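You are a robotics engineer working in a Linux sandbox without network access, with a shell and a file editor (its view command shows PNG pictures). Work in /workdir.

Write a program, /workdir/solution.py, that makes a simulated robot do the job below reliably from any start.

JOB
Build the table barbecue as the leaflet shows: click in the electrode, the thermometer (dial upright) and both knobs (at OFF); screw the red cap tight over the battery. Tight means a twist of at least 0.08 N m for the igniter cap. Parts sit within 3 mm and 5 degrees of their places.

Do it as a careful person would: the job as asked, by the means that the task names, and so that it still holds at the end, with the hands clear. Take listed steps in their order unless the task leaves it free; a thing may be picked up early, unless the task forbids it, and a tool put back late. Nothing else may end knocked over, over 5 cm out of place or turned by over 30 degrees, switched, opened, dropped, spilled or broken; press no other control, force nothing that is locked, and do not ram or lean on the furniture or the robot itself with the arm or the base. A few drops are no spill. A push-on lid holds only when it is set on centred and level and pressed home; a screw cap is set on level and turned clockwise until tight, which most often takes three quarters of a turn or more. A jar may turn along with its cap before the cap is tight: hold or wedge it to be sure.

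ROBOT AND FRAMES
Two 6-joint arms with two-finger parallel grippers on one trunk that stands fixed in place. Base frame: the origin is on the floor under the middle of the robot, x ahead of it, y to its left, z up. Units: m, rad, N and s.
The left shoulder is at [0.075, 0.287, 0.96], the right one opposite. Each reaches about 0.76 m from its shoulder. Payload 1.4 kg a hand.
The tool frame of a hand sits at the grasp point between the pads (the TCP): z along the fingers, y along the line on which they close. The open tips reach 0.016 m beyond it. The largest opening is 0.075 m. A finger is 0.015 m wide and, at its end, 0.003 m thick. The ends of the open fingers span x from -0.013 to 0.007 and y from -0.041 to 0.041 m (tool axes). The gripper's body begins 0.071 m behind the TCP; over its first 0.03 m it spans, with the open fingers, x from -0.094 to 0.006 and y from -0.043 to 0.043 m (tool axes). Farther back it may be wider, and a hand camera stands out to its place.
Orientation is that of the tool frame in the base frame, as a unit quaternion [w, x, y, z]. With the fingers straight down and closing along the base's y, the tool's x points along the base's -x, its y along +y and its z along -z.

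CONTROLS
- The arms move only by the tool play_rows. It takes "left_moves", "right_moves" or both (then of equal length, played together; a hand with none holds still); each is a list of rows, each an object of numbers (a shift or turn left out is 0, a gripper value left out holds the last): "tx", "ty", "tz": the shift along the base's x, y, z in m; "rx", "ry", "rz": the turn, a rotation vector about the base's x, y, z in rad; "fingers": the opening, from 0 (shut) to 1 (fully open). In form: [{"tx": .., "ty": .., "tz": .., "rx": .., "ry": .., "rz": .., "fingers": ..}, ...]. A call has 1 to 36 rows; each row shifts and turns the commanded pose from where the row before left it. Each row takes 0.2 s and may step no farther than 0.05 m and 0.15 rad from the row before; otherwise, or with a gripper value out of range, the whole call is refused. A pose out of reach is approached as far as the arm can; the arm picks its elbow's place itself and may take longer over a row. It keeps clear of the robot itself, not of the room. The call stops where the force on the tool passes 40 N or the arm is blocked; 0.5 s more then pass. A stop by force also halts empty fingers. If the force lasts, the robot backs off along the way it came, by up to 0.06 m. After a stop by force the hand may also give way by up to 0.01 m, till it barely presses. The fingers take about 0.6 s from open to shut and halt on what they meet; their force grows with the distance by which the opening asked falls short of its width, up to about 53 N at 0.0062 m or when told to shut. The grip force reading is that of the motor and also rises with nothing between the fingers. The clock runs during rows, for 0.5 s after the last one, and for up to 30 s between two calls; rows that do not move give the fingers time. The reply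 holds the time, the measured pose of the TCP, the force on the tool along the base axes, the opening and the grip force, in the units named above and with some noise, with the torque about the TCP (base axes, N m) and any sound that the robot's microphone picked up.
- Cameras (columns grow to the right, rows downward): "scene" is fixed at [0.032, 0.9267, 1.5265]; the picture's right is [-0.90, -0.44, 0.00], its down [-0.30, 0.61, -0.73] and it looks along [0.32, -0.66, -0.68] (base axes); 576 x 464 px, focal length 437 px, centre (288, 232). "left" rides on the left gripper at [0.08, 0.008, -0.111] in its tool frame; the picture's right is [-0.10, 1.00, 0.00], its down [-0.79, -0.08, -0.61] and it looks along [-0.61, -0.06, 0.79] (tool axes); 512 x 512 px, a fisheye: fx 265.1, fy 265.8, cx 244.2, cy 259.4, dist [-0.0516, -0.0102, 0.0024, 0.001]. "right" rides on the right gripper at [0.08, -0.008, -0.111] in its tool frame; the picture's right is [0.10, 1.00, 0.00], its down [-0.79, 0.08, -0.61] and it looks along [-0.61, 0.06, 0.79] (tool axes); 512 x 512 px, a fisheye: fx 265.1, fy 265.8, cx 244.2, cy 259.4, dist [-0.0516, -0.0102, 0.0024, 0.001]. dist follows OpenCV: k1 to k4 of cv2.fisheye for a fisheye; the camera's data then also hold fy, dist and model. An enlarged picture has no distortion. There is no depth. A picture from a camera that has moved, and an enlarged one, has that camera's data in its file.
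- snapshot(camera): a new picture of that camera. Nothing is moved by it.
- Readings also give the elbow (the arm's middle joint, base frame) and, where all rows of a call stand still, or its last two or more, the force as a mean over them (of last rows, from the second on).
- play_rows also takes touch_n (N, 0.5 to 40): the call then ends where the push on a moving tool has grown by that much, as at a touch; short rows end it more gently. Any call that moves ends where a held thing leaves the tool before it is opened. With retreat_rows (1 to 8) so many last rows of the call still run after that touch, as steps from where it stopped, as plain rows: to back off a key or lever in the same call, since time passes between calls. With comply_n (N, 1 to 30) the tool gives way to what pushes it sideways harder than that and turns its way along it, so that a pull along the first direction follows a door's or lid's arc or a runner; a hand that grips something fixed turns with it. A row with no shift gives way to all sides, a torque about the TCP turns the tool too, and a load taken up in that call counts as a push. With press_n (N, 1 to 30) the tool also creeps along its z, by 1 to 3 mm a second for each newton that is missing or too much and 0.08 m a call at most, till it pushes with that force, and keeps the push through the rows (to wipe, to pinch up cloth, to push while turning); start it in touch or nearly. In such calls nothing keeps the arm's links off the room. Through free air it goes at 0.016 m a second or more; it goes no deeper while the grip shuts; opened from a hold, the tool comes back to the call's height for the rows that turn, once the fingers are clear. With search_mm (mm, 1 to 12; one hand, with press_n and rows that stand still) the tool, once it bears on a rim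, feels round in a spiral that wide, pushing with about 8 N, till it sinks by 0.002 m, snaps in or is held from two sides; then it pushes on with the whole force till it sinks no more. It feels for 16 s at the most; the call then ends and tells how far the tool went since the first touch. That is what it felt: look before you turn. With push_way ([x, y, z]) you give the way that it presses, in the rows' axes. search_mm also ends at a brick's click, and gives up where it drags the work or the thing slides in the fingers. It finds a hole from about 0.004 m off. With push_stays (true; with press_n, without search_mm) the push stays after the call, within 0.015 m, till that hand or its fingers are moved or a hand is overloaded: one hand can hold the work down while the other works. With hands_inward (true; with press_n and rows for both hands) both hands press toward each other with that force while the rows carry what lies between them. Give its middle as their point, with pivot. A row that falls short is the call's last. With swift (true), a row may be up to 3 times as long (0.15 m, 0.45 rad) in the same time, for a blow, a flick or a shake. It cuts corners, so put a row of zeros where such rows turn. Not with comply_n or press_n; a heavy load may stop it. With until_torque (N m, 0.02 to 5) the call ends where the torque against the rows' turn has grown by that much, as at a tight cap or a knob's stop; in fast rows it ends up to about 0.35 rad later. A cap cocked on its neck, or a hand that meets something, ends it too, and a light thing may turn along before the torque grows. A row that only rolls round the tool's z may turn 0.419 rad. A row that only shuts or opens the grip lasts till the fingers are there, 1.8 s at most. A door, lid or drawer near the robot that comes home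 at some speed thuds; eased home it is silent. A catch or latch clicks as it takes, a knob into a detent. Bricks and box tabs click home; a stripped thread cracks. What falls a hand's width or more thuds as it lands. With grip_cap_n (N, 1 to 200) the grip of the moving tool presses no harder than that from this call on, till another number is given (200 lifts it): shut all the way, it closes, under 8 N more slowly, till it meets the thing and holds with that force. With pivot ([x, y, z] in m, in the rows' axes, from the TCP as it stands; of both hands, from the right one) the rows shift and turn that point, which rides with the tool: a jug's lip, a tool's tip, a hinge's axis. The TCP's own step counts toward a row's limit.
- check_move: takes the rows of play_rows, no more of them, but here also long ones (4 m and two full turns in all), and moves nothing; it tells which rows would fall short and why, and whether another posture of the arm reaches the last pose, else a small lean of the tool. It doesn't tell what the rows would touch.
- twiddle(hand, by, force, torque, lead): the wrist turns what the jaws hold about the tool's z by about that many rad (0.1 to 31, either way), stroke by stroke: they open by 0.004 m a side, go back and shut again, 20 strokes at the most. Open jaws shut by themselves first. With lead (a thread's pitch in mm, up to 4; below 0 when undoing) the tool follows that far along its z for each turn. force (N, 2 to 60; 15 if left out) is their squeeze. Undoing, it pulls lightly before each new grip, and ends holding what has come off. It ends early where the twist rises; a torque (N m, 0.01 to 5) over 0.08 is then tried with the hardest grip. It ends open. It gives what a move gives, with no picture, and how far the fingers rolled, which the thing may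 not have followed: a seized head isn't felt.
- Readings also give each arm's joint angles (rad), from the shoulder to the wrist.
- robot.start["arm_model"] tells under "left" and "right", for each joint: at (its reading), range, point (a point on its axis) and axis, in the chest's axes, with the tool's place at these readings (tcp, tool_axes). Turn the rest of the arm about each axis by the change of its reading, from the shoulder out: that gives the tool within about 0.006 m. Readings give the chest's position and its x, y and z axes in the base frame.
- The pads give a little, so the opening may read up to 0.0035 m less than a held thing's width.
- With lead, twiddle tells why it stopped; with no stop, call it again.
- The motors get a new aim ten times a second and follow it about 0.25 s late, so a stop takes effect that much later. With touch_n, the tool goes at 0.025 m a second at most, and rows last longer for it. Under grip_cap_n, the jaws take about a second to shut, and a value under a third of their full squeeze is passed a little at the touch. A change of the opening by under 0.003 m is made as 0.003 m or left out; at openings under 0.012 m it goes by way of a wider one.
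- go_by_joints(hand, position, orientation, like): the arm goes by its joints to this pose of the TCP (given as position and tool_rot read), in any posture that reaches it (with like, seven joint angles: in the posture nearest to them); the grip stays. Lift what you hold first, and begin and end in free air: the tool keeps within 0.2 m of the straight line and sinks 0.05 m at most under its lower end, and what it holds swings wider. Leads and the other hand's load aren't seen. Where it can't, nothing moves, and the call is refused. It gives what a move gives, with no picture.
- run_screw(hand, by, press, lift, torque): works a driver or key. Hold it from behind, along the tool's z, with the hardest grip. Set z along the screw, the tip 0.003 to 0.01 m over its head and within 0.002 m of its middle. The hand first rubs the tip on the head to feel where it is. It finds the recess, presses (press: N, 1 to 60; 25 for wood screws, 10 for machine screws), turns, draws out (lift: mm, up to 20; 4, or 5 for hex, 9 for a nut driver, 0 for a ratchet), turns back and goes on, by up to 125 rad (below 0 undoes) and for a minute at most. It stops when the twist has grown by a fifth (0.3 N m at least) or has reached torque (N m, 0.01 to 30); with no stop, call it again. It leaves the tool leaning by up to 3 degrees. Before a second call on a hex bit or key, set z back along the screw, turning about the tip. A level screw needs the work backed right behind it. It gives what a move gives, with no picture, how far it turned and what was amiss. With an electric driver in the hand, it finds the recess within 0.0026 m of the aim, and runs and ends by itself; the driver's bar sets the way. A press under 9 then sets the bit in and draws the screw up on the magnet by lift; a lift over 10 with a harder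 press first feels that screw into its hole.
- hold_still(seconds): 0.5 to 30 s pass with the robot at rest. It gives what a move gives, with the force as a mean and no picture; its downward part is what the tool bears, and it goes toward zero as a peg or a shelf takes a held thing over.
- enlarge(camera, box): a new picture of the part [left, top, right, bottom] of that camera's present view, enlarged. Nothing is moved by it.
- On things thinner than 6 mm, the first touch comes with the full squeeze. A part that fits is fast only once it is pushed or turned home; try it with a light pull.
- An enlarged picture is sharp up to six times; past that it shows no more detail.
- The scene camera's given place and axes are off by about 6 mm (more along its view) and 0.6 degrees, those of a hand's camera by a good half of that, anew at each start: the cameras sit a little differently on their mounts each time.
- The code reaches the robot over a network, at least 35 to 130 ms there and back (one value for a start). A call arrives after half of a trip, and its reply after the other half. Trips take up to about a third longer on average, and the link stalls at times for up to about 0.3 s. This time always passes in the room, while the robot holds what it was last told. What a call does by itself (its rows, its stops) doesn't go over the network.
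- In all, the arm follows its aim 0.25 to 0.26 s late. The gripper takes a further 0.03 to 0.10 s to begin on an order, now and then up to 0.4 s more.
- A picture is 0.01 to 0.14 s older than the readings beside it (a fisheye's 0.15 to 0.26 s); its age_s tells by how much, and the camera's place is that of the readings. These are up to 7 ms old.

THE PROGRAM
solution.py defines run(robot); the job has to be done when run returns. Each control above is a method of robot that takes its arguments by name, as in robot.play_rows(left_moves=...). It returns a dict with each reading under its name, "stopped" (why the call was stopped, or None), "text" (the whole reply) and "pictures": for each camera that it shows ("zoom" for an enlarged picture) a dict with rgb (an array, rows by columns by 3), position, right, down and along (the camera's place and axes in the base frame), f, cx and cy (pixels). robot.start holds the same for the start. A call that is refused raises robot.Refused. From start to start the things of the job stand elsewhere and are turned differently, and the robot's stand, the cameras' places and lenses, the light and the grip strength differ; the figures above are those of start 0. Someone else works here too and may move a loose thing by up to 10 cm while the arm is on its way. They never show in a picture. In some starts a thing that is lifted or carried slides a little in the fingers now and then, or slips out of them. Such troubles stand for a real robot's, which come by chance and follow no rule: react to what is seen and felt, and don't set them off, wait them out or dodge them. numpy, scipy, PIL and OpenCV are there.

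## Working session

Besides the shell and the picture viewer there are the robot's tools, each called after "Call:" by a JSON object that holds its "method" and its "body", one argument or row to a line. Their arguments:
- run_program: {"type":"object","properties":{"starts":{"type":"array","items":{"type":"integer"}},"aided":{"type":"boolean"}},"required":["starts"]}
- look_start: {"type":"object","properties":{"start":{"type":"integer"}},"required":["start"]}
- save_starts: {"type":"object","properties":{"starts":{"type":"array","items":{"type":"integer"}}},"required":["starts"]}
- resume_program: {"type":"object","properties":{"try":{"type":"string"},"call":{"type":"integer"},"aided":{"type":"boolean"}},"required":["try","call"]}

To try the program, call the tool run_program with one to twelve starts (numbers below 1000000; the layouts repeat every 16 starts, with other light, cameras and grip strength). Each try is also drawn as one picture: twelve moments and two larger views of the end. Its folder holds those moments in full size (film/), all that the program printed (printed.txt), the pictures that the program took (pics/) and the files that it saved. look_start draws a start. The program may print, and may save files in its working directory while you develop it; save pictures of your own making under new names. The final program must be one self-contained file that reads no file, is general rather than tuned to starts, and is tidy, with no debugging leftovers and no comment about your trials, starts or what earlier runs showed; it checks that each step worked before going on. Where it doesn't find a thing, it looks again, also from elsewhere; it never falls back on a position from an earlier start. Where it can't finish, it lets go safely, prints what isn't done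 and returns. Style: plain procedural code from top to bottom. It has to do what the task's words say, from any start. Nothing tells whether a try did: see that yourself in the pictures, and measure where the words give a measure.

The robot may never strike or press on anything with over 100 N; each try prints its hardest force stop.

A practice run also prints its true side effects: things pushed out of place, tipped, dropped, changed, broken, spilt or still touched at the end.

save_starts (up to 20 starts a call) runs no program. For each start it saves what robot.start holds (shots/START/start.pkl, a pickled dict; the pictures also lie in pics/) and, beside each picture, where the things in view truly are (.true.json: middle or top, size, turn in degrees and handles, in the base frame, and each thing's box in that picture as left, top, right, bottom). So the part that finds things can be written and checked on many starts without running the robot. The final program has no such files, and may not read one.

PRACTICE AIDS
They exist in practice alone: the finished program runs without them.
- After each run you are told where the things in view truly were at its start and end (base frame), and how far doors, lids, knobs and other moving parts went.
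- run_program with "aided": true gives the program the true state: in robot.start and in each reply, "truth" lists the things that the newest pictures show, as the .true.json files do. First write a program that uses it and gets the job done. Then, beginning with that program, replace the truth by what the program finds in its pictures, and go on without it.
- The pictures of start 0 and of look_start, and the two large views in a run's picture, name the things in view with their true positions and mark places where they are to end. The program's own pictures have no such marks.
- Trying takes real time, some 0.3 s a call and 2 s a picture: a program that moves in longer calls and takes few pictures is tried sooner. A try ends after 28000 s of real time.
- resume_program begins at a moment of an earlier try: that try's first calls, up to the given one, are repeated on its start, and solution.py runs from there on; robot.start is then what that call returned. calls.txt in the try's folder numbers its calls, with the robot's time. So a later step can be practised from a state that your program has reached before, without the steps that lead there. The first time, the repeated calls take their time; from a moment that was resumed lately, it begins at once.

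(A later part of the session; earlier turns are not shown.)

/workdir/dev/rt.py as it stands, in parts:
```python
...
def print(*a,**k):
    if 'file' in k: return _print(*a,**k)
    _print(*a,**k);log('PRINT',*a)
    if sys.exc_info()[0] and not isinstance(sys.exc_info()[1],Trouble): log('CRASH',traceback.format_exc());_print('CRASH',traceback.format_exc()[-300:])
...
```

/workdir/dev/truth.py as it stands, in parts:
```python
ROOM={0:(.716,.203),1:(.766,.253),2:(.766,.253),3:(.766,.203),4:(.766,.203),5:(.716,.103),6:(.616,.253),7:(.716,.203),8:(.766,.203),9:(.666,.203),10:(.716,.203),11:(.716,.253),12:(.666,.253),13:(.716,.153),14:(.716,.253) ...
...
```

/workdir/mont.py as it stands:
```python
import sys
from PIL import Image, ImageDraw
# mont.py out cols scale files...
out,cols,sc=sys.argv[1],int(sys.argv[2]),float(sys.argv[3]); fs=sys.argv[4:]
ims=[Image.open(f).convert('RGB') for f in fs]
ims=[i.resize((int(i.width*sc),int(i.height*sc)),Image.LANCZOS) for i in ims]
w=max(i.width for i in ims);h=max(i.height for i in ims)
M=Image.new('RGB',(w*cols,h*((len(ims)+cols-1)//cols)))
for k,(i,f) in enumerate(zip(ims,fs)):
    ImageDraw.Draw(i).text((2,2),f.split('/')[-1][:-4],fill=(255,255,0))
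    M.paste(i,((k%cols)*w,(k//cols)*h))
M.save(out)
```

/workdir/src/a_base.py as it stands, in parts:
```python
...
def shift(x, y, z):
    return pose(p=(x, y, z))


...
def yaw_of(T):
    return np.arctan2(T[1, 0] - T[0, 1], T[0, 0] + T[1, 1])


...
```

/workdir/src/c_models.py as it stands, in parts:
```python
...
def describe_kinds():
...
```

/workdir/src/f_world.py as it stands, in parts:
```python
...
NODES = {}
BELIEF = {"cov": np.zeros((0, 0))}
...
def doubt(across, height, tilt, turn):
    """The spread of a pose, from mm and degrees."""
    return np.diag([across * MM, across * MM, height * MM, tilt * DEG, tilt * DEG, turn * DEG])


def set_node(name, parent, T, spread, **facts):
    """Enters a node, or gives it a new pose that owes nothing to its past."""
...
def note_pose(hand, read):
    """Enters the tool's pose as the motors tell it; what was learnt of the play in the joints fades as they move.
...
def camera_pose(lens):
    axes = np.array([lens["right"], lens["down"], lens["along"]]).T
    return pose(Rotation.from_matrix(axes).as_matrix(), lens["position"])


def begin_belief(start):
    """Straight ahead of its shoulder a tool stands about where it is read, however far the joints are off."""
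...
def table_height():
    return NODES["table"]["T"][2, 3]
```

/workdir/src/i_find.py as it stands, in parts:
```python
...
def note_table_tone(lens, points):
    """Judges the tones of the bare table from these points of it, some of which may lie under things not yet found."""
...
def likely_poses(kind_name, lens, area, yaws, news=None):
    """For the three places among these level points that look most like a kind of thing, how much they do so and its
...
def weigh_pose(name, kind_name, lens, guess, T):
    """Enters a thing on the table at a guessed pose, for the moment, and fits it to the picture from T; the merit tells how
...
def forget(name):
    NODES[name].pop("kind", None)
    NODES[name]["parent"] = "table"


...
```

```bash
cd /workdir && for r in runs/05[89]* runs/06[0-5]*; do [ -f $r/log.txt ] && echo $(basename $r) L$(( ${r##*start} % 16 )) $(grep "cand stand" $r/log.txt | awk '{print $8,$10,$12,$16,"|"}') seen $(grep "see stand" $r/log.txt | head -12| awk '{printf "%s%s ", substr($7,1,1), $8}'); done 2>/dev/null | cut -c1-170; cat src/h_sight.py
```

```text
058_start100 L4 0.93 0.84 0.67 1.00 | seen T0.88 T0.79 T0.59 T0.72 T0.83 T0.76 T0.84 T0.81
058_start112 L0 0.76 0.78 0.46 1.00 | seen T0.87 T0.70 F0.51 T0.85 T0.79 T0.73 T0.82 T0.79
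060_start101 L5 0.69 0.72 0.42 1.00 | seen T0.83 T0.67 T0.59 T0.58 T0.81 T0.68 T0.78 T0.70
060_start102 L6 0.70 0.68 0.41 1.00 | seen T0.88 T0.73 F0.43 F0.49 T0.70 T0.80 T0.68 T0.74
060_start103 L7 1.06 0.81 0.64 1.00 | seen T0.93 T0.91 T0.76 F0.55 T0.71 T0.74 T0.72 T0.83 T0.80
060_start104 L8 0.78 0.76 0.46 1.00 | seen T0.82 T0.70 F0.49 F0.40 F0.29 F0.44 F0.43 F0.43 F0.47 T0.68 T0.62 T0.57
060_start105 L9 0.75 0.75 0.49 1.00 | seen T0.87 T0.56 T0.56 T0.84 T0.68 T0.70 T0.82 T0.82 T0.80 T0.95
060_start106 L10 0.70 0.76 0.45 1.00 | seen T0.88 T0.75 T0.56 T0.85 T0.80 T0.73 T0.84 T0.83
060_start107 L11 0.95 0.72 0.58 1.00 | seen T0.91 T0.92 T0.78 F0.53 T0.73 T0.74 T0.74 T0.85 T0.83
060_start108 L12 0.84 0.79 0.56 1.00 | seen T0.92 T0.91 T0.59 F0.53 T0.92 T0.76 T0.76 T0.87 T0.80
060_start109 L13 0.66 0.71 0.43 1.00 | seen T0.86 T0.86 T0.78 T0.57 T0.81 T0.65 T0.73 T0.82 T0.76
060_start110 L14 0.72 0.73 0.45 1.00 | seen T0.87 T0.61 F0.50 T0.70 T0.71 T0.75 T0.83 T0.73 T0.86 T0.72 T0.74
061_start101 L5 0.70 0.73 0.41 1.00 | seen T0.80 T0.65 T0.60 T0.59 T0.79 T0.69 T0.77 T0.72 T0.71 T0.83
061_start107 L11 0.95 0.72 0.58 1.00 | seen T0.91 T0.91 T0.75 F0.52 T0.72 T0.73 T0.75 T0.86 T0.83 T0.89 T0.82 T0.79
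061_start112 L0 0.76 0.78 0.46 1.00 | seen T0.88 T0.71 F0.53 T0.72 T0.77 T0.71 T0.84 T0.78 T0.84 T0.81 T0.91 F0.39
061_start115 L3 0.69 0.80 0.39 0.78 | seen T0.81 T0.87 T0.81 T0.56 T0.80 T0.77 T0.75 T0.77 T0.73 T0.84 T0.80 T0.76
062_start113 L1 0.75 0.74 0.61 1.00 | seen T0.85 T0.89 T0.67 F0.46 T0.74 T0.79 T0.76 T0.77 T0.86 T0.79 T0.81 T0.76
062_start116 L4 0.71 0.72 0.47 1.00 | seen T0.91 T0.92 T0.71 T0.58 T0.74 T0.82 T0.76 T0.81 T0.81 T0.90 T0.86 T0.80
062_start118 L6 0.69 0.72 0.43 1.00 | seen T0.84 T0.71 F0.42 F0.50 T0.70 T0.77 T0.67 T0.77 T0.70 T0.78 T0.78 T0.75
062_start120 L8 0.78 0.77 0.56 1.00 | seen T0.80 T0.66 T0.64 F0.50 F0.44 F0.52 F0.39 F0.52 F0.47 F0.35 F0.41 F0.40
062_start121 L9 0.62 0.63 0.45 1.00 | seen T0.92 T0.64 F0.55 T0.82 T0.73 T0.67 T0.83 T0.78 T0.77 T0.91 T0.89 T0.78
062_start125 L13 0.68 0.74 0.36 1.00 | seen T0.81 T0.74 F0.54 T0.79 T0.63 T0.69 T0.81 T0.77 T0.73 T0.76 T0.76 T0.75
063_start119 L7 0.87 0.84 0.55 1.00 | seen T0.93 T0.87 T0.79 T0.56 T0.71 T0.73 T0.70 T0.81 T0.79 T0.69 T0.71 T0.72
063_start122 L10 0.56 0.62 0.37 1.00 | seen T0.90 T0.71 F0.52 T0.73 T0.85 T0.73 T0.84 T0.81 T0.79 T0.81 T0.81 T0.87
063_start124 L12 1.01 0.76 0.63 1.00 | seen T0.86 T0.92 T0.59 F0.52 T0.91 T0.76 T0.73 T0.79 T0.77 T0.77 T0.77 T0.79
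063_start125 L13 0.68 0.74 0.36 1.00 | seen T0.82 T0.73 F0.54 T0.80 T0.67 T0.69 T0.83 T0.77 T0.79 T0.85 T0.74 T0.80
063_start126 L14 0.90 0.73 0.44 1.00 | seen T0.88 T0.60 F0.49 T0.65 T0.65 T0.70 T0.80 T0.65 T0.82 T0.73 T0.74 T0.89
063_start127 L15 0.77 0.75 0.58 1.00 | seen T0.87 T0.81 T0.58 T0.70 T0.71 T0.73 T0.85 T0.81 T0.73 T0.67 T0.76 T0.76
064_start128 L0 0.79 0.71 0.51 1.00 | seen T0.82 T0.90 T0.72 F0.54 T0.81 T0.83 T0.77 T0.81 T0.81 T0.87 T0.84 T0.81
064_start129 L1 0.80 0.74 0.57 1.00 | seen T0.69 T0.70 F0.43 F0.44 F0.54 F0.47 F0.44 F0.46 T0.59 T0.60 F0.47 F0.36
064_start130 L2 0.81 0.82 0.54 1.00 | seen T0.77 T0.70 F0.49 F0.42 F0.53 F0.49 F0.45 F0.40 F0.47 T0.68 T0.58 F0.47
064_start131 L3 0.87 0.82 0.53 1.00 | seen T0.88 T0.75 F0.53 T0.78 T0.83 T0.77 T0.78 T0.78 T0.89 T0.88 T0.71 T0.86
064_start132 L4 0.80 0.78 0.59 1.00 | seen T0.78 T0.93 T0.72 F0.54 F0.26 F0.55 F0.30 T0.90 T0.82 T0.74 T0.68 T0.83
064_start133 L5 0.02 0.22 -0.03 1.00 | 0.45 0.54 0.33 1.00 | seen T0.82 T0.76 T0.62 T0.86 T0.86 T0.74 T0.86 T0.78 T0.88
065_start134 L6 0.67 0.73 0.34 1.00 | seen T0.61 F0.52 T0.57 T0.70 T0.76 T0.66 T0.73 T0.72 T0.74 T0.73 T0.71 T0.63
065_start135 L7 0.80 0.78 0.58 1.00 | seen T0.87 T0.90 T0.62 T0.55 T0.83 T0.77 T0.75 T0.85 T0.82 T0.82 T0.74 T0.71
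065_start136 L8 0.83 0.76 0.49 1.00 | seen T0.82 T0.74 T0.59 F0.43 F0.39 F0.47 F0.45 F0.38 F0.48 T0.66 T0.61 T0.60
065_start137 L9 0.75 0.74 0.50 1.00 | seen T0.92 T0.60 T0.58 T0.81 T0.66 T0.67 T0.80 T0.78 T0.73 T0.72 T0.72 T0.65
065_start138 L10 0.45 0.49 0.43 1.00 | seen F0.16 F0.38 F0.38 F0.34 F0.37 F0.28 F0.35 F0.46 F0.23 F0.14 F0.21 F0.39
065_start139 L11 0.85 0.78 0.71 1.00 | seen T0.90 T0.92 T0.79 F0.55 T0.73 T0.73 T0.76 T0.86 T0.85 T0.87 T0.69 T0.89
# ---------------------------------------------------------------- looking at things that are known

KNOCKED = doubt(7, 0, 0, 2)
GAZE = np.array([-0.17, 0, 0.985])
PLATE_MESH = solid([block(30, 0, 125, 430, 780, 840, "hand")])
LINK_MESH = solid([block(0, 0, 36, 36, -30, 290, "hand")])


def picture(hand, around=None):
    """A new picture of a hand's camera, enlarged about these points if any are given."""
    camera = hand + " camera"
    pixels = project(ARMS[hand]["lens"], carry(inverse(where(camera)), around if around is not None else np.zeros((1, 3))))
    middle, half = (pixels.max(0) + pixels.min(0)) / 2, max(np.ptp(pixels, axis=0).max() / 2 + 10, 45)
    if around is None or half > 150:
        lens = RIG["robot"].snapshot(camera=hand)["pictures"][hand]
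    else:
        box = np.r_[np.clip(middle - half, 0, 472), np.clip(middle + half, 40, 512)]
        lens = RIG["robot"].enlarge(camera=hand, box=[int(v) for v in box])["pictures"]["zoom"] | {"box": box}
    return dict(lens, hand=hand, q=ARMS[hand]["q"], gap=ARMS[hand]["gap"])


def in_the_way(*apart):
    """The meshes that may hide something, with their poses."""
    meshes = [(kind_of(name)["mesh"], where(name)) for name in things() if name not in apart] + [(PLATE_MESH, np.eye(4))]
    for hand in HANDS:
        q = true_joints(hand)
        joints, swing = arm_chain(hand, q)[0], rot_z(SIDE[hand] * q[0])
        meshes += [(hand_at(ARMS[hand]["gap"])["mesh"], where(hand)), (LINK_MESH, pose(swing @ rot_y(q[1]), joints[1])),
                   (LINK_MESH, pose(swing @ rot_y(q[1] + q[2]), joints[2]) @ shift(-0.06, 0, 0))]
    return meshes


def camera_on(name, lens):
    """The frame from which a thing is seen in a picture. For a long thing in the camera's own hand that is a little off
    the camera: the distance at which it seems to be is wrong by the same amount as long as the grip lasts."""
    return lens["hand"] + (" grip camera" if holder_of(name) == lens["hand"] and is_long(name) else " camera")


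def outlook(name, lens):
    """Where a picture was taken from and what may hide a thing in it; for a picture that was kept, as it was then."""
    return lens.get("outlook") or (where(camera_on(name, lens)), in_the_way(name))


def mesh_error(name, camera):
    """A mesh that is a little too large or too small is seen at a wrong distance."""
    share = 0.005 if camera.endswith("grip camera") else 0.012
    return np.c_[doubt(0.15, 0.15, 0.15, 0.15), np.r_[share * (middle_of(name) - where(camera)[:3, 3]), 0, 0, 0]]


def set_grip_camera(name, hand):
    offset = carry(inverse(where(hand + " camera")), middle_of(name))
    set_node(hand + " grip camera", hand + " camera", np.eye(4), np.r_[0.011 * offset, 0, 0, 0][:, None])


def sight(name, lens, T, spread, tries, enough=0.58):
    """Fits a thing to a picture, from this pose and then from others about it, without changing the belief."""
    (C, others), facts = outlook(name, lens), kind_of(name)

    def better(result):
        return result if result["score"] > best["score"] + 0.005 and result["count"] > 0.6 * first["count"] else best

    best = first = fit(lens, C, facts["mesh"], T, spread, others)
    if tries == 1 or first["count"] < 40:
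        return best
    for step in np.random.default_rng(0).standard_normal((tries - 1, 6)) @ spread.T:
        if best["score"] < enough:
            best = better(fit(lens, C, facts["mesh"], nudge(T, step), spread * 0.7, others))
    for _ in range(3):
        before = best
        for echo in () if holder_of(name) else facts["echoes"]:
            best = better(fit(lens, C, facts["mesh"], best["T"] @ echo, spread * 0.3, others, 2))
        if best is before:
            break
    return best


def wanderings(name, boldness, score):
    """The ways in which a thing may have moved unnoticed, each with the gain in score and the number of edge points
    that it takes to show it. A held thing swings between the pads, or slides up or down, more readily than it moves
    in any other way; the firebox stays where it is unless it is knocked."""
    wander = NODES[name]["wander"] * boldness
    if holder_of(name):
        slide = np.r_[4 * MM * where(holder_of(name))[2, :3] * (1, 0.2, 1), 0, 0, 0]
        count, gain = 100 * is_long(name), 0.2 if NODES[name]["kind"] == "grate" else 0.13
        return [(1.5 * wander[:, 4:5], 0.05, 50), (np.c_[slide, 0.25 * wander], 0.07, max(count, 50)), (wander, gain, count)]
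    knocked = [(KNOCKED, 0.1, 150)] if name == "firebox" and score < 0.58 else []
    return [(wander, 0.06 if NODES[name]["seat"] is None else 0.1, 0)] + knocked


def sunk(name, T):
    """Whether a seated thing at this pose would reach down into what it sits on."""
    node = NODES[name]
    return node["seat"] is not None and carry(inverse(where(node["parent"]) @ node["seat"]) @ T,
                                              kind_of(name)["mesh"]["points"])[:, 2].min() < -1.8 * MM


def observe(name, lens, boldness=1.0, tries=5, least=0.45):
    """Corrects the belief by a thing in a picture; None if too little of it is in view, else whether it was there.

    Only a clearly better fit shows that the thing has wandered; then what was known of its pose is given up."""
    camera, turn = camera_on(name, lens), both(where(NODES[name]["parent"])[:3, :3])
    known, error = spread_against(name, camera), mesh_error(name, camera)
    cov = known @ known.T + error @ error.T
    result = first = sight(name, lens, where(name), root_of(cov), 1)
    if first["count"] < 40:
        return None
    wandered, best = None, first["score"]
    for wander, gain, count in wanderings(name, boldness, best) if best < 0.66 or tries > 9 else ():
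        wide = sight(name, lens, where(name), root_of(cov + turn @ wander @ wander.T @ turn.T), tries, 0.58 if tries < 10 else 1)
        step, shown = step_to(where(name), wide["T"]), min(wide["count"] / first["count"], 1)
        far = step @ wide["info"] @ np.linalg.solve(np.eye(6) + cov @ wide["info"], step) > 20
        merit = wide["score"] * (shown ** 0.4 if holder_of(name) else 1) - (gain if far else 0.01)
        if merit > best and shown > 0.6:
            if not far or wide["count"] > count and (wide["score"] > first["score"] + 0.2 or not sunk(name, wide["T"])):
                result, wandered, best = wide, wander if far else None, merit
    if result["score"] < least * (0.8 if name == "hood" or holder_of(name) and NODES[name]["kind"] == "grate" else 1):
        return False
    if wandered is not None:
        loosen(name, wandered)
    take_fit(name, camera, result, error)
    return True


def share_in_view(name, lens, meshes=None):
    """How much of a thing is in the picture and not behind these meshes, or else behind anything."""
    back, dots = inverse(where(lens["hand"] + " camera")), kind_of(name)["shell"]["dots"]
    X = carry(back @ where(name), dots[::1 + len(dots) // 60])
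    depth = first_hits(unit(X), [(mesh, back @ T) for mesh, T in meshes or in_the_way(name)])[0]
    return np.mean(in_picture(lens, project(lens, X)) & (X[:, 2] > 0) & (depth > norm(X) - 5 * MM))


def take_bearings(lens):
    """Corrects the belief by the firebox; where that is not seen in its place, the arm's calibration is doubted.

    Tells whether it was there, or None if too little of it shows."""
    hand, camera = lens["hand"], lens["hand"] + " camera"
    share = share_in_view("firebox", lens) if things("firebox") else 0
    if share < 0.15:
        return None
    if calibrated(hand):
        seen = observe("firebox", lens)
        if seen or share < 0.35:
            return seen or None
    kept, places = BELIEF["cov"].copy(), ARMS[hand]["places"][ZEROS]
    BELIEF["cov"][places, places] += (0.3 * ZERO_ERROR) ** 2
    loosen(camera, doubt(1, 1, 0.2, 0.2))
    if observe("firebox", lens, tries=16, least=0.5):
        return True
    BELIEF["cov"] = kept
    return False if share > 0.35 else None


def calibrated(hand):
    return bool(norm(spread_against("table", hand + " camera")[3:5]).max() < DEG)


def corners_of(name):
    body = kind_of(name)["shell"]
    return carry(where(name), np.stack(np.meshgrid(*zip(body["low"], body["high"])), -1).reshape(-1, 3))


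def find_own_fingers(hand, lens):
    camera = hand + " camera"
    result = fit(lens, where(camera), solid(finger_pieces(ARMS[hand]["gap"])), where(hand),
                 spread_against(hand, camera), [(solid(WRIST_PIECES[:2]), where(hand))], 5)
    if result["score"] > 0.45:
        take_fit(hand, camera, result, doubt(0.3, 0.3, 0.3, 0.3))
    return result["score"]


def view_of(hand, point, turn=0.0, distances=(0.3, 0.26, 0.22, 0.34)):
    """A free pose of the tool from which its camera sees this point, as nearly from above as may be."""
    bodies = obstacles() + [(SLAB, raised(where("table"), 0.11))]
    heading = np.arctan2(*(point - arm_base(hand))[1::-1]) + turn
    for pitch, distance in itertools.product(np.arange(0, 1, 0.1), distances):
        R = pointing(heading, pitch)
        T = pose(R, point - R @ (ARMS[hand]["mount"][:3, 3] + distance * GAZE))
        q = joints_for(hand, T)
        if arm_room(hand, q) > 0.12 and clearance(arm_dots(hand, [q]), bodies, 0.04)[0] > 0.03:
            return T
    raise Trouble("no view of it")
```

View /workdir/runs/065_start138/pics/011_scene.png

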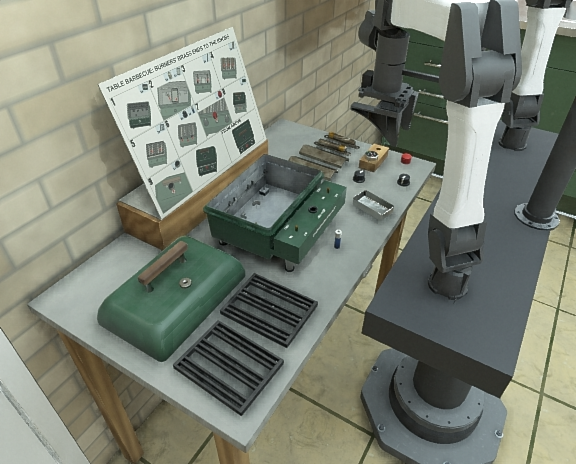

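```bash
cd /workdir && cat dev/replay_survey.py | head -40; cat runs/065_start138/pics/011_scene.json; ls shots | wc -l; ls shots | tr '\n' ' '; sed -n 150,229p src/f_world.py
```

```text
# replays the survey of a built run from its pictures: RUN (needs shots/S/start.pkl)
exec(open('/workdir/dev/rt.py').read())
run_=glob.glob(f'/workdir/runs/{sys.argv[1]}*')[0];S=run_.split('start')[-1]
D='/tmp/r'+os.environ.get('SEED','')+'_start'+S;os.makedirs(D,exist_ok=True);os.chdir(D);open('log.txt','w')
def pic(f):
    d=json.load(open(f[:-4]+'.json'));d['rgb']=cv2.imread(f)[...,::-1].copy();d['file']=os.path.basename(f)
    for k in('position','right','down','along'): d[k]=np.array(d[k])
    return d
files=[f for f in sorted(glob.glob(run_+'/pics/*.png')) if '/000_' not in f]
st=pickle.load(open(f'/workdir/shots/{S}/start.pkl','rb'))
class R:
    Refused=Exception;start=st;k=-1
    def nxt(s,cam): return next(i for i in range(s.k+1,len(files)) if files[i].endswith(cam+'.png'))
    def snapshot(s,camera):
        s.k=s.nxt(camera);s.w=pic(files[s.k]);log('PIC',s.w['file']);return dict(pictures={camera:dict(s.w)})
    def enlarge(s,camera,box):
        Z=[pic(f) for f in itertools.takewhile(lambda f:'zoom' in f,files[s.k+1:])]
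        g=np.stack(np.meshgrid(np.linspace(box[0],box[2],5),np.linspace(box[1],box[3],5)),-1).reshape(-1,2);d=rays(s.w,g);u=d[:,:2]/d[:,2:];c=(u.max(0)+u.min(0))/2
        e=[norm(np.array([(256-z['cx'])/z['f'],(256-z['cy'])/z['f']])-c)*z['f'] for z in Z]
        if not e or min(e)>150: log('NO ZOOM',box);return dict(pictures=dict(zoom=dict(s.w)))
        log('ZOOM',Z[np.argmin(e)]['file'],round(min(e)));return dict(pictures=dict(zoom=Z[np.argmin(e)]))
r=R();NOISE=np.random.default_rng(int(os.environ.get('SEED',0)))
if 'VIEWS' in os.environ: del VIEWS[int(os.environ['VIEWS']):]
_sv=survey
def survey(a,b): _sv(a[:1],b);log('TONE',NODES['left camera'].get('tone',0)*100)
def travel(h,aim,*a,**k):
    if aim is PARKED[h]: T=aim
    else: T=camera_pose(pic(files[r.nxt(h)]))@inverse(ARMS[h]['mount']);travel(other(h),PARKED[other(h)])
    T=nudge(T,NOISE.standard_normal(6)*np.r_[1,1,1,1.5,1.5,1.5]*1e-3*('SEED' in os.environ));ARMS[h]['read']=T;note_pose(h,T)
_find=find_one
def find_one(n,k,l,p):
    ok=not(n==os.environ.get("NOT") and DEV["calls"]<4) and _find(n,k,l,p)
    if ok: log('GOT',n,where(n)[:3,3]/MM,round(tilt_of(where(n))/DEG))
    return ok
def _assemble(): pass
_fs=find_stand
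def find_stand():
    _fs();NODES["stand"]["T"][:2,3]+=np.array(eval(os.environ.get("STAND","0,0")))*MM
def clear_hands(): pass
dev_run(r,whole)
{"position": [0.0174, 0.9347, 1.4646], "right": [-0.8497, -0.5273, 0.0], "down": [-0.3391, 0.5463, -0.7659], "along": [0.4039, -0.6507, -0.643], "f": 449.1, "cx": 288.0, "cy": 232.0, "age_s": 0.025}17
0 1 10 11 112 12 13 14 15 2 3 4 5 6 7 8 9 

def absorb(name, base, found, info, pull=np.zeros(6)):
    """Takes in that a node stands at the pose found, if base stands where it is believed to, with this information."""
    P, before = BELIEF["cov"], where(base)
    total = np.zeros(len(P))
    for _ in range(3):
        T, H = relative(name, base)
        moved = where(base) @ inverse(before)
        turn = both(moved[:3, :3])
        now = turn @ info @ turn.T
        gain = P @ H.T @ np.linalg.inv(np.eye(6) + now @ H @ P @ H.T)
        change = gain @ (turn @ pull + now @ (step_to(T, moved @ found) + H @ total)) - total
        apply_change(change)
        total += change
    P = P - gain @ now @ H @ P
    BELIEF["cov"] = (P + P.T) / 2


def spread_against(name, base):
    H = relative(name, base)[1]
    return root_of(H @ BELIEF["cov"] @ H.T)


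def take_fit(name, base, result, floor=doubt(0.2, 0.2, 0.15, 0.15)):
    """Absorbs a fit, but trusts it no further than the mesh is true."""
    damp = np.linalg.inv(np.eye(6) + result["info"] @ floor @ floor.T)
    absorb(name, base, result["T"], damp @ result["info"], damp @ result["pull"])


def camera_pose(lens):
    axes = np.array([lens["right"], lens["down"], lens["along"]]).T
    return pose(Rotation.from_matrix(axes).as_matrix(), lens["position"])


def begin_belief(start):
    """Straight ahead of its shoulder a tool stands about where it is read, however far the joints are off."""
    for arm in ARMS.values():
        arm["places"] = new_places(np.r_[ZERO_ERROR, [0.1 * DEG] * 3, PLAY, [2.5 * MM] * 3])
    note_readings(start)
    for hand, arm in ARMS.items():
        ahead = arm_base(hand) + (0.32, 0, -0.06)
        motion = joint_motion(hand, joints_for(hand, pose(pointing(0), ahead)), ahead)
        A = np.eye(len(BELIEF["cov"]))
        A[np.ix_(arm["places"][FOOT], arm["places"][ZEROS])] = -motion[:3]
        BELIEF["cov"] = A @ BELIEF["cov"] @ A.T
        lens = start["pictures"][hand]
        arm.update(mount=inverse(arm["read"]) @ camera_pose(lens), lens=lens)
        set_node(hand + " camera", hand, arm["mount"], doubt(3.5, 3.5, 0.35, 0.35))
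    set_node("table", None, shift(0, 0, 0.74), doubt(0, 5, 0, 0))


def things(*kinds):
    return [name for name, node in NODES.items() if "kind" in node and (not kinds or node["kind"] in kinds)]


def kind_of(name):
    return KINDS[NODES[name]["kind"]]


def is_long(name):
    return bool(kind_of(name)["shell"]["high"][1] > 0.03)


def holder_of(name):
    return NODES[name]["parent"] if NODES[name]["parent"] in HANDS else None


def load_of(hand):
    return next((name for name in things() if holder_of(name) == hand), None)


def middle_of(name, T=None):
    return carry(where(name) if T is None else T, (kind_of(name)["shell"]["low"] + kind_of(name)["shell"]["high"]) / 2)


def table_height():
    return NODES["table"]["T"][2, 3]
```

```bash
cd /workdir && cat src/d_fit.py
```

```text
# ---------------------------------------------------------------- fitting meshes to pictures


def project(lens, X):
    """Pixels of points that are given in the camera's axes."""
    if "dist" not in lens:
        return X[..., :2] / np.maximum(X[..., 2:], 1e-4) * lens["f"] + (lens["cx"], lens["cy"])
    r = np.hypot(X[..., 0], X[..., 1]) + 1e-12
    t = np.arctan2(r, X[..., 2])
    bent = t * np.polyval(list(lens["dist"])[::-1] + [1], t * t)
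    return X[..., :2] * (bent / r)[..., None] * (lens["f"], lens["fy"]) + (lens["cx"], lens["cy"])


def rays(lens, pixels):
    """Unit directions, in the camera's axes, of these pixels."""
    v = (np.asarray(pixels, float) - (lens["cx"], lens["cy"])) / (lens["f"], lens.get("fy", lens["f"]))
    if "dist" not in lens:
        return unit(np.concatenate([v, np.ones_like(v[..., :1])], -1))
    bent = norm(v) + 1e-12
    t = bent
    for _ in range(8):
        t = bent / np.polyval(list(lens["dist"])[::-1] + [1], np.minimum(t * t, 2))
    return np.concatenate([v * (np.sin(t) / bent)[..., None], np.cos(t)[..., None]], -1)


def in_picture(lens, pixels, border=4):
    height, width = lens["rgb"].shape[:2]
    inside = ((pixels > border) & (pixels < (width - border, height - border))).all(-1)
    if "dist" in lens:
        inside &= norm(pixels - (lens["cx"], lens["cy"])) < 1.0 * lens["f"] - border
    return inside


def sample(image, pixels):
    at = (pixels - 0.5).astype(np.float32)
    return cv2.remap(image, at[..., 0], at[..., 1], cv2.INTER_LINEAR, borderMode=cv2.BORDER_REPLICATE)


def first_hits(directions, bodies):
    """Distance, paint, normal and body number of what each ray meets first; bodies are (mesh, pose in the camera)."""
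    count = len(directions)
    depth, paint, normal, body = np.full(count, 9.0), np.zeros(count, int), np.zeros((count, 3)), np.full(count, -1)
    d = directions.astype(np.float32)
    for number, (mesh, T) in enumerate(bodies):
        points = carry(T, mesh["points"])
        middle = (points.max(0) + points.min(0)) / 2
        ratio = norm(points - middle).max() / norm(middle)
        near = np.flatnonzero(d @ unit(middle) > (np.sqrt(1 - ratio ** 2) if ratio < 1 else -1))
        if not len(near):
            continue
        normals = mesh["normals"] @ T[:3, :3].T
        corners = points[mesh["faces"]]
        offset = (normals * corners[:, 0]).sum(1)
        front = np.flatnonzero(offset < 0)
        corners = unit(corners[front])
        centre = unit(corners.sum(1))
        spread = (corners * centre[:, None]).sum(2).min(1)
        ray, face = np.nonzero(d[near] @ centre.T.astype(np.float32) > (spread - 1e-6).astype(np.float32))
        ray = near[ray]
        walls = np.cross(corners, np.roll(corners, -1, 1))
        inside = (np.einsum("ij,ikj->ik", directions[ray], walls[face]) <= 1e-12).all(1)
        ray, face = ray[inside], front[face[inside]]
        far = offset[face] / np.minimum((directions[ray] * normals[face]).sum(1), -1e-9)
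        order = np.argsort(-far)
        order = order[far[order] < depth[ray[order]]]
        ray, face = ray[order], face[order]
        depth[ray], paint[ray], normal[ray], body[ray] = far[order], mesh["paint"][face], normals[face], number
    return depth, paint, normal, body


def edge_points(lens, mesh, T, others, spacing):
    """Points on the visible edges of a mesh at pose T in the camera, with the step in tone expected across them."""
    X = carry(T, mesh["points"])
    facing = ((mesh["normals"] @ T[:3, :3].T) * X[mesh["faces"][:, 0]]).sum(1) < 0
    a, b, f, g = mesh["edges"].T
    edge = np.flatnonzero((facing[f] != facing[g]) | (mesh["marked"] & facing[f]))
    A, B = X[a[edge]], X[b[edge]]
    length = np.r_[0, np.cumsum(norm(unit(A) - unit(B)) * lens["f"])]
    at = np.arange(spacing / 2, length[-1], spacing)
    k = np.searchsorted(length, at) - 1
    share = (at - length[k]) / (length[k + 1] - length[k])
    P = A[k] + share[:, None] * (B[k] - A[k])
    pixel = project(lens, P)
    keep = in_picture(lens, pixel) & (P[:, 2] > 0.01)
    k, share, P, pixel = k[keep], share[keep], P[keep], pixel[keep]
    along = unit(project(lens, P + 1e-4 * unit(B[k] - A[k])) - pixel)
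    across = along[:, ::-1] * (-1, 1)
    directions = np.vstack([unit(P), rays(lens, pixel - 1.2 * across), rays(lens, pixel + 1.2 * across)])
    depth, paint, normal, body = (np.split(v, 3) for v in first_hits(directions, [(mesh, T)] + others))
    far = norm(P)
    seen = depth[0] > far - 0.6 * MM
    for side in (1, 2):
        seen &= (body[side] <= 0) | (depth[side] > far - 3 * MM)
    seen &= (paint[1] != paint[2]) | ((normal[1] * normal[2]).sum(1) < 0.9) | (abs(depth[1] - depth[2]) > 3 * MM)
    step = PAINT_TONES[paint[2]] - PAINT_TONES[paint[1]]
    step[:, 0] = np.sign(step[:, 0]) * np.maximum(abs(step[:, 0]) - 0.45, 0)
    runs = abs((B - A)[k][seen] @ T[:3, :3]).argmax(1)
    return dict(P=P[seen], pixel=pixel[seen], across=across[seen], step=step[seen], edge=edge[k][seen],
                share=share[seen], rarity=(np.bincount(runs)[runs] + 0.06 * len(runs)) ** -0.6)


def picture_tones(lens):
    if "tones" not in lens:
        lens["tones"] = tones(cv2.GaussianBlur(lens["rgb"].astype(np.float32), (0, 0), 0.7))
    return lens["tones"]


def slope_field(lens, blur, mask=1):
    """The products of the slopes of tone to the right and downward, averaged about each pixel."""
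    down, right = np.array(np.gradient(picture_tones(lens), axis=(0, 1))) * mask
    return cv2.GaussianBlur(np.dstack([(right * right).sum(2), (right * down).sum(2), (down * down).sum(2)]), (0, 0), blur)


def nearby_edges(lens, points, reach, most):
    """Offsets (px) and strengths (0 to 1) of the picture's best edges across each point."""
    offsets = np.arange(-reach - 1.5, reach + 2)
    across = points["across"][:, None]
    line = points["pixel"][:, None] + offsets[None, :, None] * across
    profile = sum(sample(picture_tones(lens), line + k * across[..., ::-1] * (1, -1)) for k in (-2, 0, 2)) / 3
    slope = np.diff(profile, axis=1)
    size = norm(points["step"])
    signed = np.maximum((slope * unit(points["step"])[:, None]).sum(2), 0)
    answer = np.where(size[:, None] > 0.3, signed, norm(slope))
    left, mid, right = answer[:, :-2], answer[:, 1:-1], answer[:, 2:]
    peak = (mid > left) & (mid >= right) & in_picture(lens, line[:, 1:-2], 2)
    place = np.arange(-reach, reach + 1) + 0.5 * (right - left) / np.maximum(2 * mid - left - right, 1e-6)
    faint = (0.016 + 0.045 * np.minimum(size, 1))[:, None]
    strength = peak * mid ** 2 / (mid ** 2 + faint ** 2) * (0.6 + 0.4 * mid / (mid.max(1, keepdims=True) + 1e-9))
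    best = np.argsort(-strength, 1)[:, :most]
    return np.take_along_axis(place, best, 1), np.take_along_axis(strength, best, 1)


def pixel_motion(lens, points, C, origin):
    """How each point moves across its edge (px) for a step of the body about origin; C is the camera's pose."""
    P = points["P"]
    pull = np.stack([((project(lens, P + 1e-5 * e) - points["pixel"]) * points["across"]).sum(1)
                     for e in np.eye(3)], 1) / 1e-5 @ C[:3, :3].T
    return np.hstack([pull, np.cross(carry(C, P) - origin, pull)])


def coarse_search(J, place, strength, rarity):
    """The shift, in units of the prior, at which most points meet an edge: a narrowing random search."""
    pick = np.random.default_rng(0)
    if len(J) > 260:
        some = pick.choice(len(J), 260, replace=False, p=rarity / rarity.sum())
        J, place, strength = J[some], place[some], strength[some]
    span = int(abs(place[strength > 0]).max(initial=1)) + 4
    grid = np.arange(-span, span + 0.5, 0.5)
    mean, root, best = np.zeros(J.shape[1]), np.eye(J.shape[1]), np.zeros(J.shape[1])
    for _ in range(7):
        width = max(1.2, 0.2 * np.median(norm(J @ root)))
        table = (strength[..., None] * np.exp(-0.5 * ((grid - place[..., None]) / width) ** 2)).max(1)
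        tries = np.vstack([best, mean + pick.standard_normal((500, len(mean))) @ root.T])
        cell = np.clip(np.rint((tries @ J.T + span) * 2), 0, len(grid) - 1).astype(int)
        score = table[np.arange(len(J)), cell].mean(1) - 0.004 * (tries ** 2).sum(1)
        elite = tries[np.argsort(-score)[:30]]
        best, mean = elite[0], elite.mean(0)
        root = np.linalg.cholesky(1.3 * np.cov(elite.T).reshape(len(mean), -1) + 0.08 * root @ root.T)
    return best


def fit(lens, C, mesh, start, spread, others, rounds=4):
    """Fits a mesh to a picture taken from C, while others, given as (mesh, pose), may hide it.

    The columns of spread are the steps from start that are as likely as one standard deviation; all rounds but the
    last two search that far. The result holds the pose, the information that the picture gave about it, the share of
    edge points that found an edge and their number."""
    back, T, z = inverse(C), start, np.zeros(spread.shape[1])
    others = [(other_mesh, back @ S) for other_mesh, S in others]
    result = dict(T=T, info=np.zeros((6, 6)), pull=np.zeros(6), score=0.0, count=0)
    for turn in range(rounds):
        wide = turn < rounds - 2
        scale = lens["f"] / norm((back @ T)[:3, 3])
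        size = norm(np.ptp(mesh["points"], axis=0)) * scale
        grain = max(1, 0.12 * MM * scale + 0.0005 * size)
        points = edge_points(lens, mesh, back @ T, others, np.clip(size / (25 if wide else 50), 2, 9))
        if len(points["P"]) < 6:
            return dict(result, score=0.0, count=0)
        J = pixel_motion(lens, points, C, T[:3, 3]) / grain
        A = J @ spread
        reach = np.percentile(norm(A), 80) * (2.6 if turn == 0 else 1)
        place, strength = nearby_edges(lens, points, int(np.clip(reach * wide, 5, 50) * grain), 7 if wide else 4)
        place = place / grain
        weight = min(1.0, 120 / len(J)) / 0.7 ** 2
        dz = coarse_search(A * 0.4 ** turn, place, strength, points["rarity"]) * 0.4 ** turn if wide else 0 * z
        for width in (2.0, 1.5, 1.2, 1.0, 1.0, 1.0):
            miss = place - (A @ dz)[:, None]
            match = strength * np.exp(-0.5 * (miss / width) ** 2)
            best = match.argmax(1)[:, None]
            w, aim = np.take_along_axis(match, best, 1)[:, 0], np.take_along_axis(place, best, 1)[:, 0]
            dz = np.linalg.solve(A.T * w @ A * weight + np.eye(len(z)), A.T @ (w * aim) * weight - z)
        z = z + dz
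        T = nudge(start, spread @ z)
        result = dict(T=T, info=J.T * w @ J * weight, pull=J.T @ (w * (aim - A @ dz)) * weight,
                      score=np.average(w, weights=points["rarity"]), count=len(w), points=dict(points, match=w))
    return result
```

```bash
cd /workdir && cat > dev/t110.py <<'EOF'
# stand detection in the scene pictures of earlier runs
exec(open('/workdir/dev/rt.py').read())
describe_kinds();os.makedirs('/tmp/t110_start0',exist_ok=True);os.chdir('/tmp/t110_start0')
st=pickle.load(open('/workdir/shots/0/start.pkl','rb'))
def pic(f):
    d=json.load(open(f[:-4]+'.json'));d['rgb']=cv2.imread(f)[...,::-1].copy()
    for k in('position','right','down','along'): d[k]=np.array(d[k])
    return d
def prepare(f,parked=('right',)):
    NODES.clear();BELIEF['cov']=np.zeros((0,0));begin_belief(st)
    for h in parked: note_pose(h,PARKED[h])
    lens=dict(pic(f),hand='scene');set_node("scene camera", None, camera_pose(lens), doubt(7, 7, 0.6, 0.6))
    ahead = np.stack(np.meshgrid(np.linspace(0.25, 1, 75), np.linspace(-0.3, 0.7, 50), [table_height()]), -1).reshape(-1, 3)
    note_table_tone(lens, ahead[ahead[:, 0] < 0.6]);return lens,ahead
if __name__=='__main__':
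  for r in sys.argv[1:]:
    f=[f for f in sorted(glob.glob(f'/workdir/runs/{r}/pics/*scene.png')) if '/000_' not in f][0];L=int(r.split('start')[1])%16
    lens,ahead=prepare(f);t=time.time()
    for top,group in likely_poses('stand',lens,ahead[ahead[:, 0] > 0.45], np.arange(-15, 16, 5) * DEG):
        for T in group:
            w=weigh_pose('stand','stand',lens,T,T);w2=weigh_pose('stand','stand',lens,T,w['T']);forget('stand')
            o=np.array(ROOM[L])+(.0124,.0064-.01)
            print(r,f'top {top:.2f}',(T[:2,3]-o)/MM,'%.0f'%(yaw_of(T)/DEG),*[f"-> {(v['T'][:2,3]-o)/MM} {yaw_of(v['T'])/DEG:.0f} m {v['merit']:.2f} s {v['score']:.2f}" for v in (w,w2)])
    print(time.time()-t)
EOF
OMP_NUM_THREADS=1 python dev/t110.py 065_start138 064_start133 063_start122 062_start121; sed -n 1,36p src/f_world.py
```

```text
065_start138 top 0.63 [74.6  1. ] 10 -> [ 77.1 -11.5] 5 m 0.45 s 0.49 -> [100.6 -38.9] 4 m 0.50 s 0.53
065_start138 top 0.46 [166.3 334.5] 0 -> [189.2 306.1] 1 m 0.51 s 0.49 -> [191.7 303.5] 1 m 0.51 s 0.49
065_start138 top 0.43 [ 141.3 -182.5] 5 -> [ 159.8 -199.2] 5 m 0.24 s 0.42 -> [ 160.5 -201. ] 5 m 0.23 s 0.42
0.7130358219146729
064_start133 top 0.56 [183. 593.] -15 -> [184.2 572.9] -18 m 0.01 s 0.22 -> [181.1 567.5] -18 m 0.01 s 0.22
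064_start133 top 0.53 [ 7.8 25.9] 0 -> [ 2.6 24.6] 1 m 0.45 s 0.54 -> [ 2.5 22.8] 1 m 0.46 s 0.55
064_start133 top 0.49 [157.9 242.7] -5 -> [157.5 238. ] -2 m 0.13 s 0.34 -> [153.4 233.2] -2 m 0.14 s 0.36
0.6748366355895996
063_start122 top 0.53 [-0.5 -7.4] 0 -> [-0.1  0.4] 1 m 0.56 s 0.62 -> [-0.1  0.9] 1 m 0.57 s 0.63
063_start122 top 0.49 [-25.5 401.2] 5 -> [-32.4 387.1] 3 m 0.25 s 0.30 -> [-31.2 394.2] 3 m 0.26 s 0.31
063_start122 top 0.49 [ 32.9 184.4] -10 -> [ 32.4 204.9] -8 m 0.24 s 0.29 -> [ 18.6 209.7] -3 m 0.34 s 0.29
0.6003239154815674
062_start121 top 0.58 [ 7.8 17.6] 0 -> [1.9 4.7] 0 m 0.61 s 0.63 -> [1.7 4.7] 0 m 0.62 s 0.63
062_start121 top 0.52 [249.6 334.5] -10 -> [232.6 319.7] -15 m 0.08 s 0.20 -> [236.8 327. ] -16 m 0.08 s 0.21
062_start121 top 0.51 [ 57.8 234.5] -10 -> [ 29.8 217.4] -5 m 0.41 s 0.34 -> [ 40.9 236.5] -5 m 0.44 s 0.36
0.6617298126220703
# ---------------------------------------------------------------- what is believed: one Kalman filter over all frames
#
# Every node has a parent, a pose T in it and six places in the filter. An arm has eighteen: the zero error of each
# joint, the sag of three of them under the arm's weight, the present play in each, and the shift of its foot.

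NODES = {}
BELIEF = {"cov": np.zeros((0, 0))}
ZERO_ERROR = np.array([0.5, 0.45, 0.6, 3.3, 1.7, 3.6]) * DEG
PLAY = np.array([0.07, 0.1, 0.12, 0.15, 0.15, 0.2]) * DEG
BACKLASH = np.array([0.07, 0.06, 0.01, 0.02, 0.03, 0.02]) * DEG
GIVE = np.array([0.25, 0.05, 0, 0.1, 0, 0]) * DEG


def new_places(sigmas):
    old = len(BELIEF["cov"])
    BELIEF["cov"] = np.pad(BELIEF["cov"], (0, len(sigmas)))
    BELIEF["cov"][old:, old:] = np.diag(np.square(sigmas))
    return np.arange(old, old + len(sigmas))


def doubt(across, height, tilt, turn):
    """The spread of a pose, from mm and degrees."""
    return np.diag([across * MM, across * MM, height * MM, tilt * DEG, tilt * DEG, turn * DEG])


def set_node(name, parent, T, spread, **facts):
    """Enters a node, or gives it a new pose that owes nothing to its past."""
    node = NODES.setdefault(name, {})
    if "places" not in node:
        node["places"] = new_places(np.zeros(6))
    node.update(parent=parent, T=T, **facts)
    places = node["places"]
    BELIEF["cov"][places] = 0
    BELIEF["cov"][:, places] = 0
    loosen(name, spread)
```

```bash
cd /workdir && cat > dev/t111.py <<'EOF'
__name__='x'
exec(open('/workdir/dev/t110.py').read())
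seen={}
for r in sorted(glob.glob('/workdir/runs/0[3-9]*')):
    f=[f for f in sorted(glob.glob(r+'/pics/*scene.png')) if '/000_' not in f]
    if f and int(os.path.basename(f[0])[:3])<25: seen[int(r.split('start')[1].split('_')[0])]=f[0]
out={}
for s,f in list(seen.items())[int(sys.argv[1])::2]:
    lens,ahead=prepare(f);o=np.array(ROOM[s%16])+(.0124,.0064-.01);R=[]
    for gi,(top,group) in enumerate(likely_poses('stand',lens,ahead[ahead[:, 0] > 0.45], np.arange(-5, 6, 5) * DEG)):
        for dx,dy in itertools.product((0,-.06,.06),(0,-.06,.06)):
            T=shift(*group[0][:3,3]+(dx,dy,0));w=weigh_pose('stand','stand',lens,T,T);forget('stand')
            R.append((gi,dx,dy,*((w['T'][:2,3]-o)/MM),yaw_of(w['T'])/DEG,w['merit'],w['score'],w['colour'],w['bare']))
    out[s]=np.array(R)
pickle.dump(out,open(f'/tmp/t111_{sys.argv[1]}.pkl','wb'))
EOF
time (for k in 0 1; do OMP_NUM_THREADS=1 timeout 500 python dev/t111.py $k & done; wait); cat > dev/t112.py <<'EOF'
import pickle,numpy as np
o={**pickle.load(open('/tmp/t111_0.pkl','rb')),**pickle.load(open('/tmp/t111_1.pkl','rb'))}
print(len(o))
for s,R in sorted(o.items(),key=lambda a:a[0]%16):
    off=np.array([0,{1:47,2:47,8:47,11:-50}.get(s%16,0)]);e=np.hypot(*(R[:,3:5]-off).T);good=e<35
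    b=R[:,6].argmax();m=lambda k:f"{R[k,6].max():.2f}/{R[k,7].max():.2f}" if k.any() else '  --     '
    if not good[0] or not good[b] or R[good,6].max()-R[~good,6].max()<.15 or R[b,6]<.6: print(s,'L',s%16,'first',int(e[0]),'best',int(e[b]),'good',m(good),good.sum(),'bad',m(~good),R[~good][R[~good,6].argmax(),3:6].round())
EOF
python dev/t112.py
```

```text
77
48 L 0 first 7 best 7 good 0.71/0.71 1 bad 0.58/0.53 [29. 47. -1.]
96 L 0 first 17 best 17 good 0.73/0.75 2 bad 0.63/0.52 [ 63. -32.  -4.]
128 L 0 first 40 best 4 good 0.79/0.76 1 bad 0.79/0.71 [ 34. -23.   1.]
17 L 1 first 35 best 37 good 0.49/0.50 1 bad 0.82/0.76 [-9. 11. -0.]
33 L 1 first 40 best 40 good 0.52/0.48 1 bad 0.77/0.75 [-13.   9.  -1.]
113 L 1 first 55 best 55 good 0.56/0.49 2 bad 0.75/0.74 [ 2. -9. -1.]
129 L 1 first 46 best 46 good 0.49/0.51 1 bad 0.80/0.74 [ 1.  0. -0.]
49 L 1 first 43 best 43 good 0.43/0.46 1 bad 0.77/0.76 [ 0.  3. -1.]
50 L 2 first 47 best 47 good 0.64/0.50 1 bad 0.84/0.73 [-8. -0. -0.]
66 L 2 first 70 best 70 good 0.47/0.48 1 bad 0.70/0.71 [-19. -21.   1.]
82 L 2 first 48 best 48 good 0.46/0.49 1 bad 0.75/0.74 [-12.   0.  -1.]
130 L 2 first 26 best 36 good 0.81/0.82 1 bad 0.82/0.80 [ 3. 11. -1.]
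35 L 3 first 16 best 16 good 0.66/0.76 4 bad 0.59/0.66 [-1. 60.  0.]
51 L 3 first 50 best 48 good 0.45/0.54 1 bad 0.63/0.69 [-28.  40.   2.]
115 L 3 first 25 best 25 good 0.69/0.80 3 bad 0.69/0.73 [-44.  -7.   1.]
52 L 4 first 40 best 40 good   --      0 bad 0.83/0.79 [-10.  39.  -0.]
84 L 4 first 14 best 14 good 0.72/0.75 1 bad 0.61/0.66 [-30.  35.   0.]
36 L 4 first 5 best 5 good 0.59/0.65 2 bad 0.45/0.50 [ 5. 61.  0.]
116 L 4 first 18 best 18 good 0.71/0.72 2 bad 0.57/0.59 [-32.  47.  -2.]
133 L 5 first 649 best 24 good 0.45/0.54 1 bad 0.42/0.49 [27. 92. -2.]
21 L 5 first 11 best 11 good 0.57/0.63 1 bad 0.49/0.52 [39. 62. -1.]
53 L 5 first 558 best 34 good 0.55/0.70 2 bad 0.50/0.67 [-88. -31.   2.]
101 L 5 first 35 best 35 good 0.45/0.50 1 bad 0.70/0.73 [-34.  -7.   2.]
22 L 6 first 14 best 14 good 0.44/0.56 1 bad 0.38/0.43 [-77.   2.  -7.]
56 L 8 first 37 best 37 good 0.53/0.63 1 bad 0.70/0.74 [-6. 10. -1.]
72 L 8 first 46 best 46 good 0.44/0.48 1 bad 0.79/0.75 [ 4.  0. -1.]
136 L 8 first 38 best 38 good 0.55/0.51 1 bad 0.83/0.76 [ 1.  9. -0.]
57 L 9 first 23 best 23 good 0.70/0.74 2 bad 0.67/0.69 [102. -50.   1.]
122 L 10 first 0 best 0 good 0.56/0.62 1 bad 0.35/0.41 [  3. 208.   2.]
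125 L 13 first 15 best 15 good 0.68/0.74 1 bad 0.54/0.63 [-41.  38.   0.]
62 L 14 first 9 best 9 good 0.53/0.63 4 bad 0.38/0.45 [ 26. 124.  -0.]
30 L 14 first 5 best 5 good 0.67/0.71 3 bad 0.53/0.53 [31. 67. -1.]
79 L 15 first 35 best 35 good 0.48/0.41 1 bad 0.85/0.78 [10. 34.  0.]
real	1m18.383s
user	2m30.895s
sys	0m1.225s
```

```bash
cd /workdir && for r in 064_start129 064_start130 065_start136 062_start113 065_start138; do echo $r; grep "see stand\|stand now" runs/$r/log.txt | head -9 | cut -c1-110; done; ls runs/064_start129/ov | head -30 | tr '\n' ' '
```

```text
064_start129
  13    17 stand now [-1.2 13. ] missing 14
  15    46 see stand 15 W True 0.69 53 2.5 22.6 -0.4 |0.1 0.1 0.7
  23    46 stand now [ 0.1 33.2] missing 10
  25    62 see stand 25 W True 0.70 66 -0.2 0.2 -0.1 |0.0 0.0 -0.1
  30    62 stand now [ 0.1 33.6] missing 6
  32    74 see stand 32 W False 0.43 95 0.0 -0.0 0.0 |-0.0 -0.0 -0.0
  37    74 stand now [-0.4 34.7] missing 4
  39    89 see stand 39 W False 0.44 86 0.0 0.0 0.0 |-0.0 0.0 -0.0
  42    89 stand now [-0.1 35.6] missing 4
064_start130
  17    27 stand now [ 3.1 34. ] missing 14
  19    55 see stand 19 W True 0.77 58 -3.7 0.9 -0.4 |0.1 0.1 0.8
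  26    55 stand now [ 0.9 32.1] missing 11
  28    72 see stand 28 W True 0.70 53 -0.2 0.3 -0.2 |0.0 0.0 -0.0
  32    72 stand now [-0.3 30.7] missing 7
  34    83 see stand 34 W False 0.49 103 -0.0 -0.0 -0.0 |-0.0 0.0 -0.0
  42    83 stand now [-1.2 31.7] missing 5
  44    98 see stand 44 W False 0.42 82 0.0 0.0 -0.0 |0.0 -0.0 -0.0
  47    98 stand now [-1.  32.1] missing 5
065_start136
  24    33 stand now [-2.6 27.5] missing 12
  26    59 see stand 26 W True 0.82 49 5.0 -1.2 1.0 |0.1 -0.0 -1.1
  33    59 stand now [ 4.4 31.5] missing 7
  35    76 see stand 35 W True 0.74 53 -0.8 0.3 -0.1 |0.0 0.0 -0.1
  39    76 stand now [ 1.7 33.4] missing 5
  41    86 see stand 41 W True 0.59 90 -0.2 0.5 -0.1 |0.0 0.0 0.0
  43    86 stand now [ 1.2 33.8] missing 3
  45    98 see stand 45 W False 0.43 96 0.0 0.0 -0.0 |-0.0 -0.0 -0.0
  46    98 stand now [ 1.6 34. ] missing 3
062_start113
  17    18 stand now [-6.8  0.4] missing 13
  19    48 see stand 19 W True 0.85 55 7.0 -17.7 -0.8 |0.1 0.0 0.1
  28    48 stand now [  0.1 -17. ] missing 9
  30    66 see stand 30 W True 0.89 69 -0.2 0.4 -0.4 |-0.0 0.1 -0.1
  35    66 stand now [ -0.6 -14.3] missing 6
  37    79 see stand 37 W True 0.67 96 1.0 0.4 -0.2 |-0.0 -0.0 -0.0
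  39    79 stand now [ -0.2 -13.3] missing 4
  41    90 see stand 41 W False 0.46 94 0.0 0.0 0.0 |0.0 -0.0 -0.0
  43    90 stand now [ -0.6 -12.6] missing 4
065_start138
  23    20 stand now [ 91.  -41.2] missing 10
  25    45 see stand 25 W False 0.16 99 0.0 0.0 0.0 |-0.0 -0.0 0.0
  33    45 stand now [ 90.9 -41.2] missing 10
  35    67 see stand 35 W False 0.38 96 0.0 0.0 0.0 |0.0 -0.0 0.0
  42    67 stand now [ 91.1 -41.4] missing 9
  44    83 see stand 44 W False 0.38 72 -0.0 -0.0 0.0 |0.0 -0.0 -0.0
  47    83 stand now [ 91.6 -41.9] missing 5
  49    96 see stand 49 W False 0.34 192 -0.0 0.0 0.0 |-0.0 -0.0 0.0
  54    96 stand now [ 91.4 -41.7] missing 5
0009.pkl 0009.png 0010.pkl 0010.png 0011.pkl 0011.png 0012.pkl 0012.png 0013.pkl 0013.png 0015.pkl 0015.png 0016.pkl 0016.png 0017.pkl 0017.png 0018.pkl 0018.png 0019.pkl 0019.png 0020.pkl 0020.png 0021.pkl 0021.png 0022.pkl 0022.png 0023.pkl 0023.png 0025.pkl 0025.png 
```

```bash
cd /workdir && mkdir -p v && python mont.py v/a.png 2 0.8 runs/064_start129/ov/0009.png runs/064_start129/ov/0015.png runs/064_start129/ov/0025.png runs/064_start129/ov/0032.png
```

```text
(no output)
```

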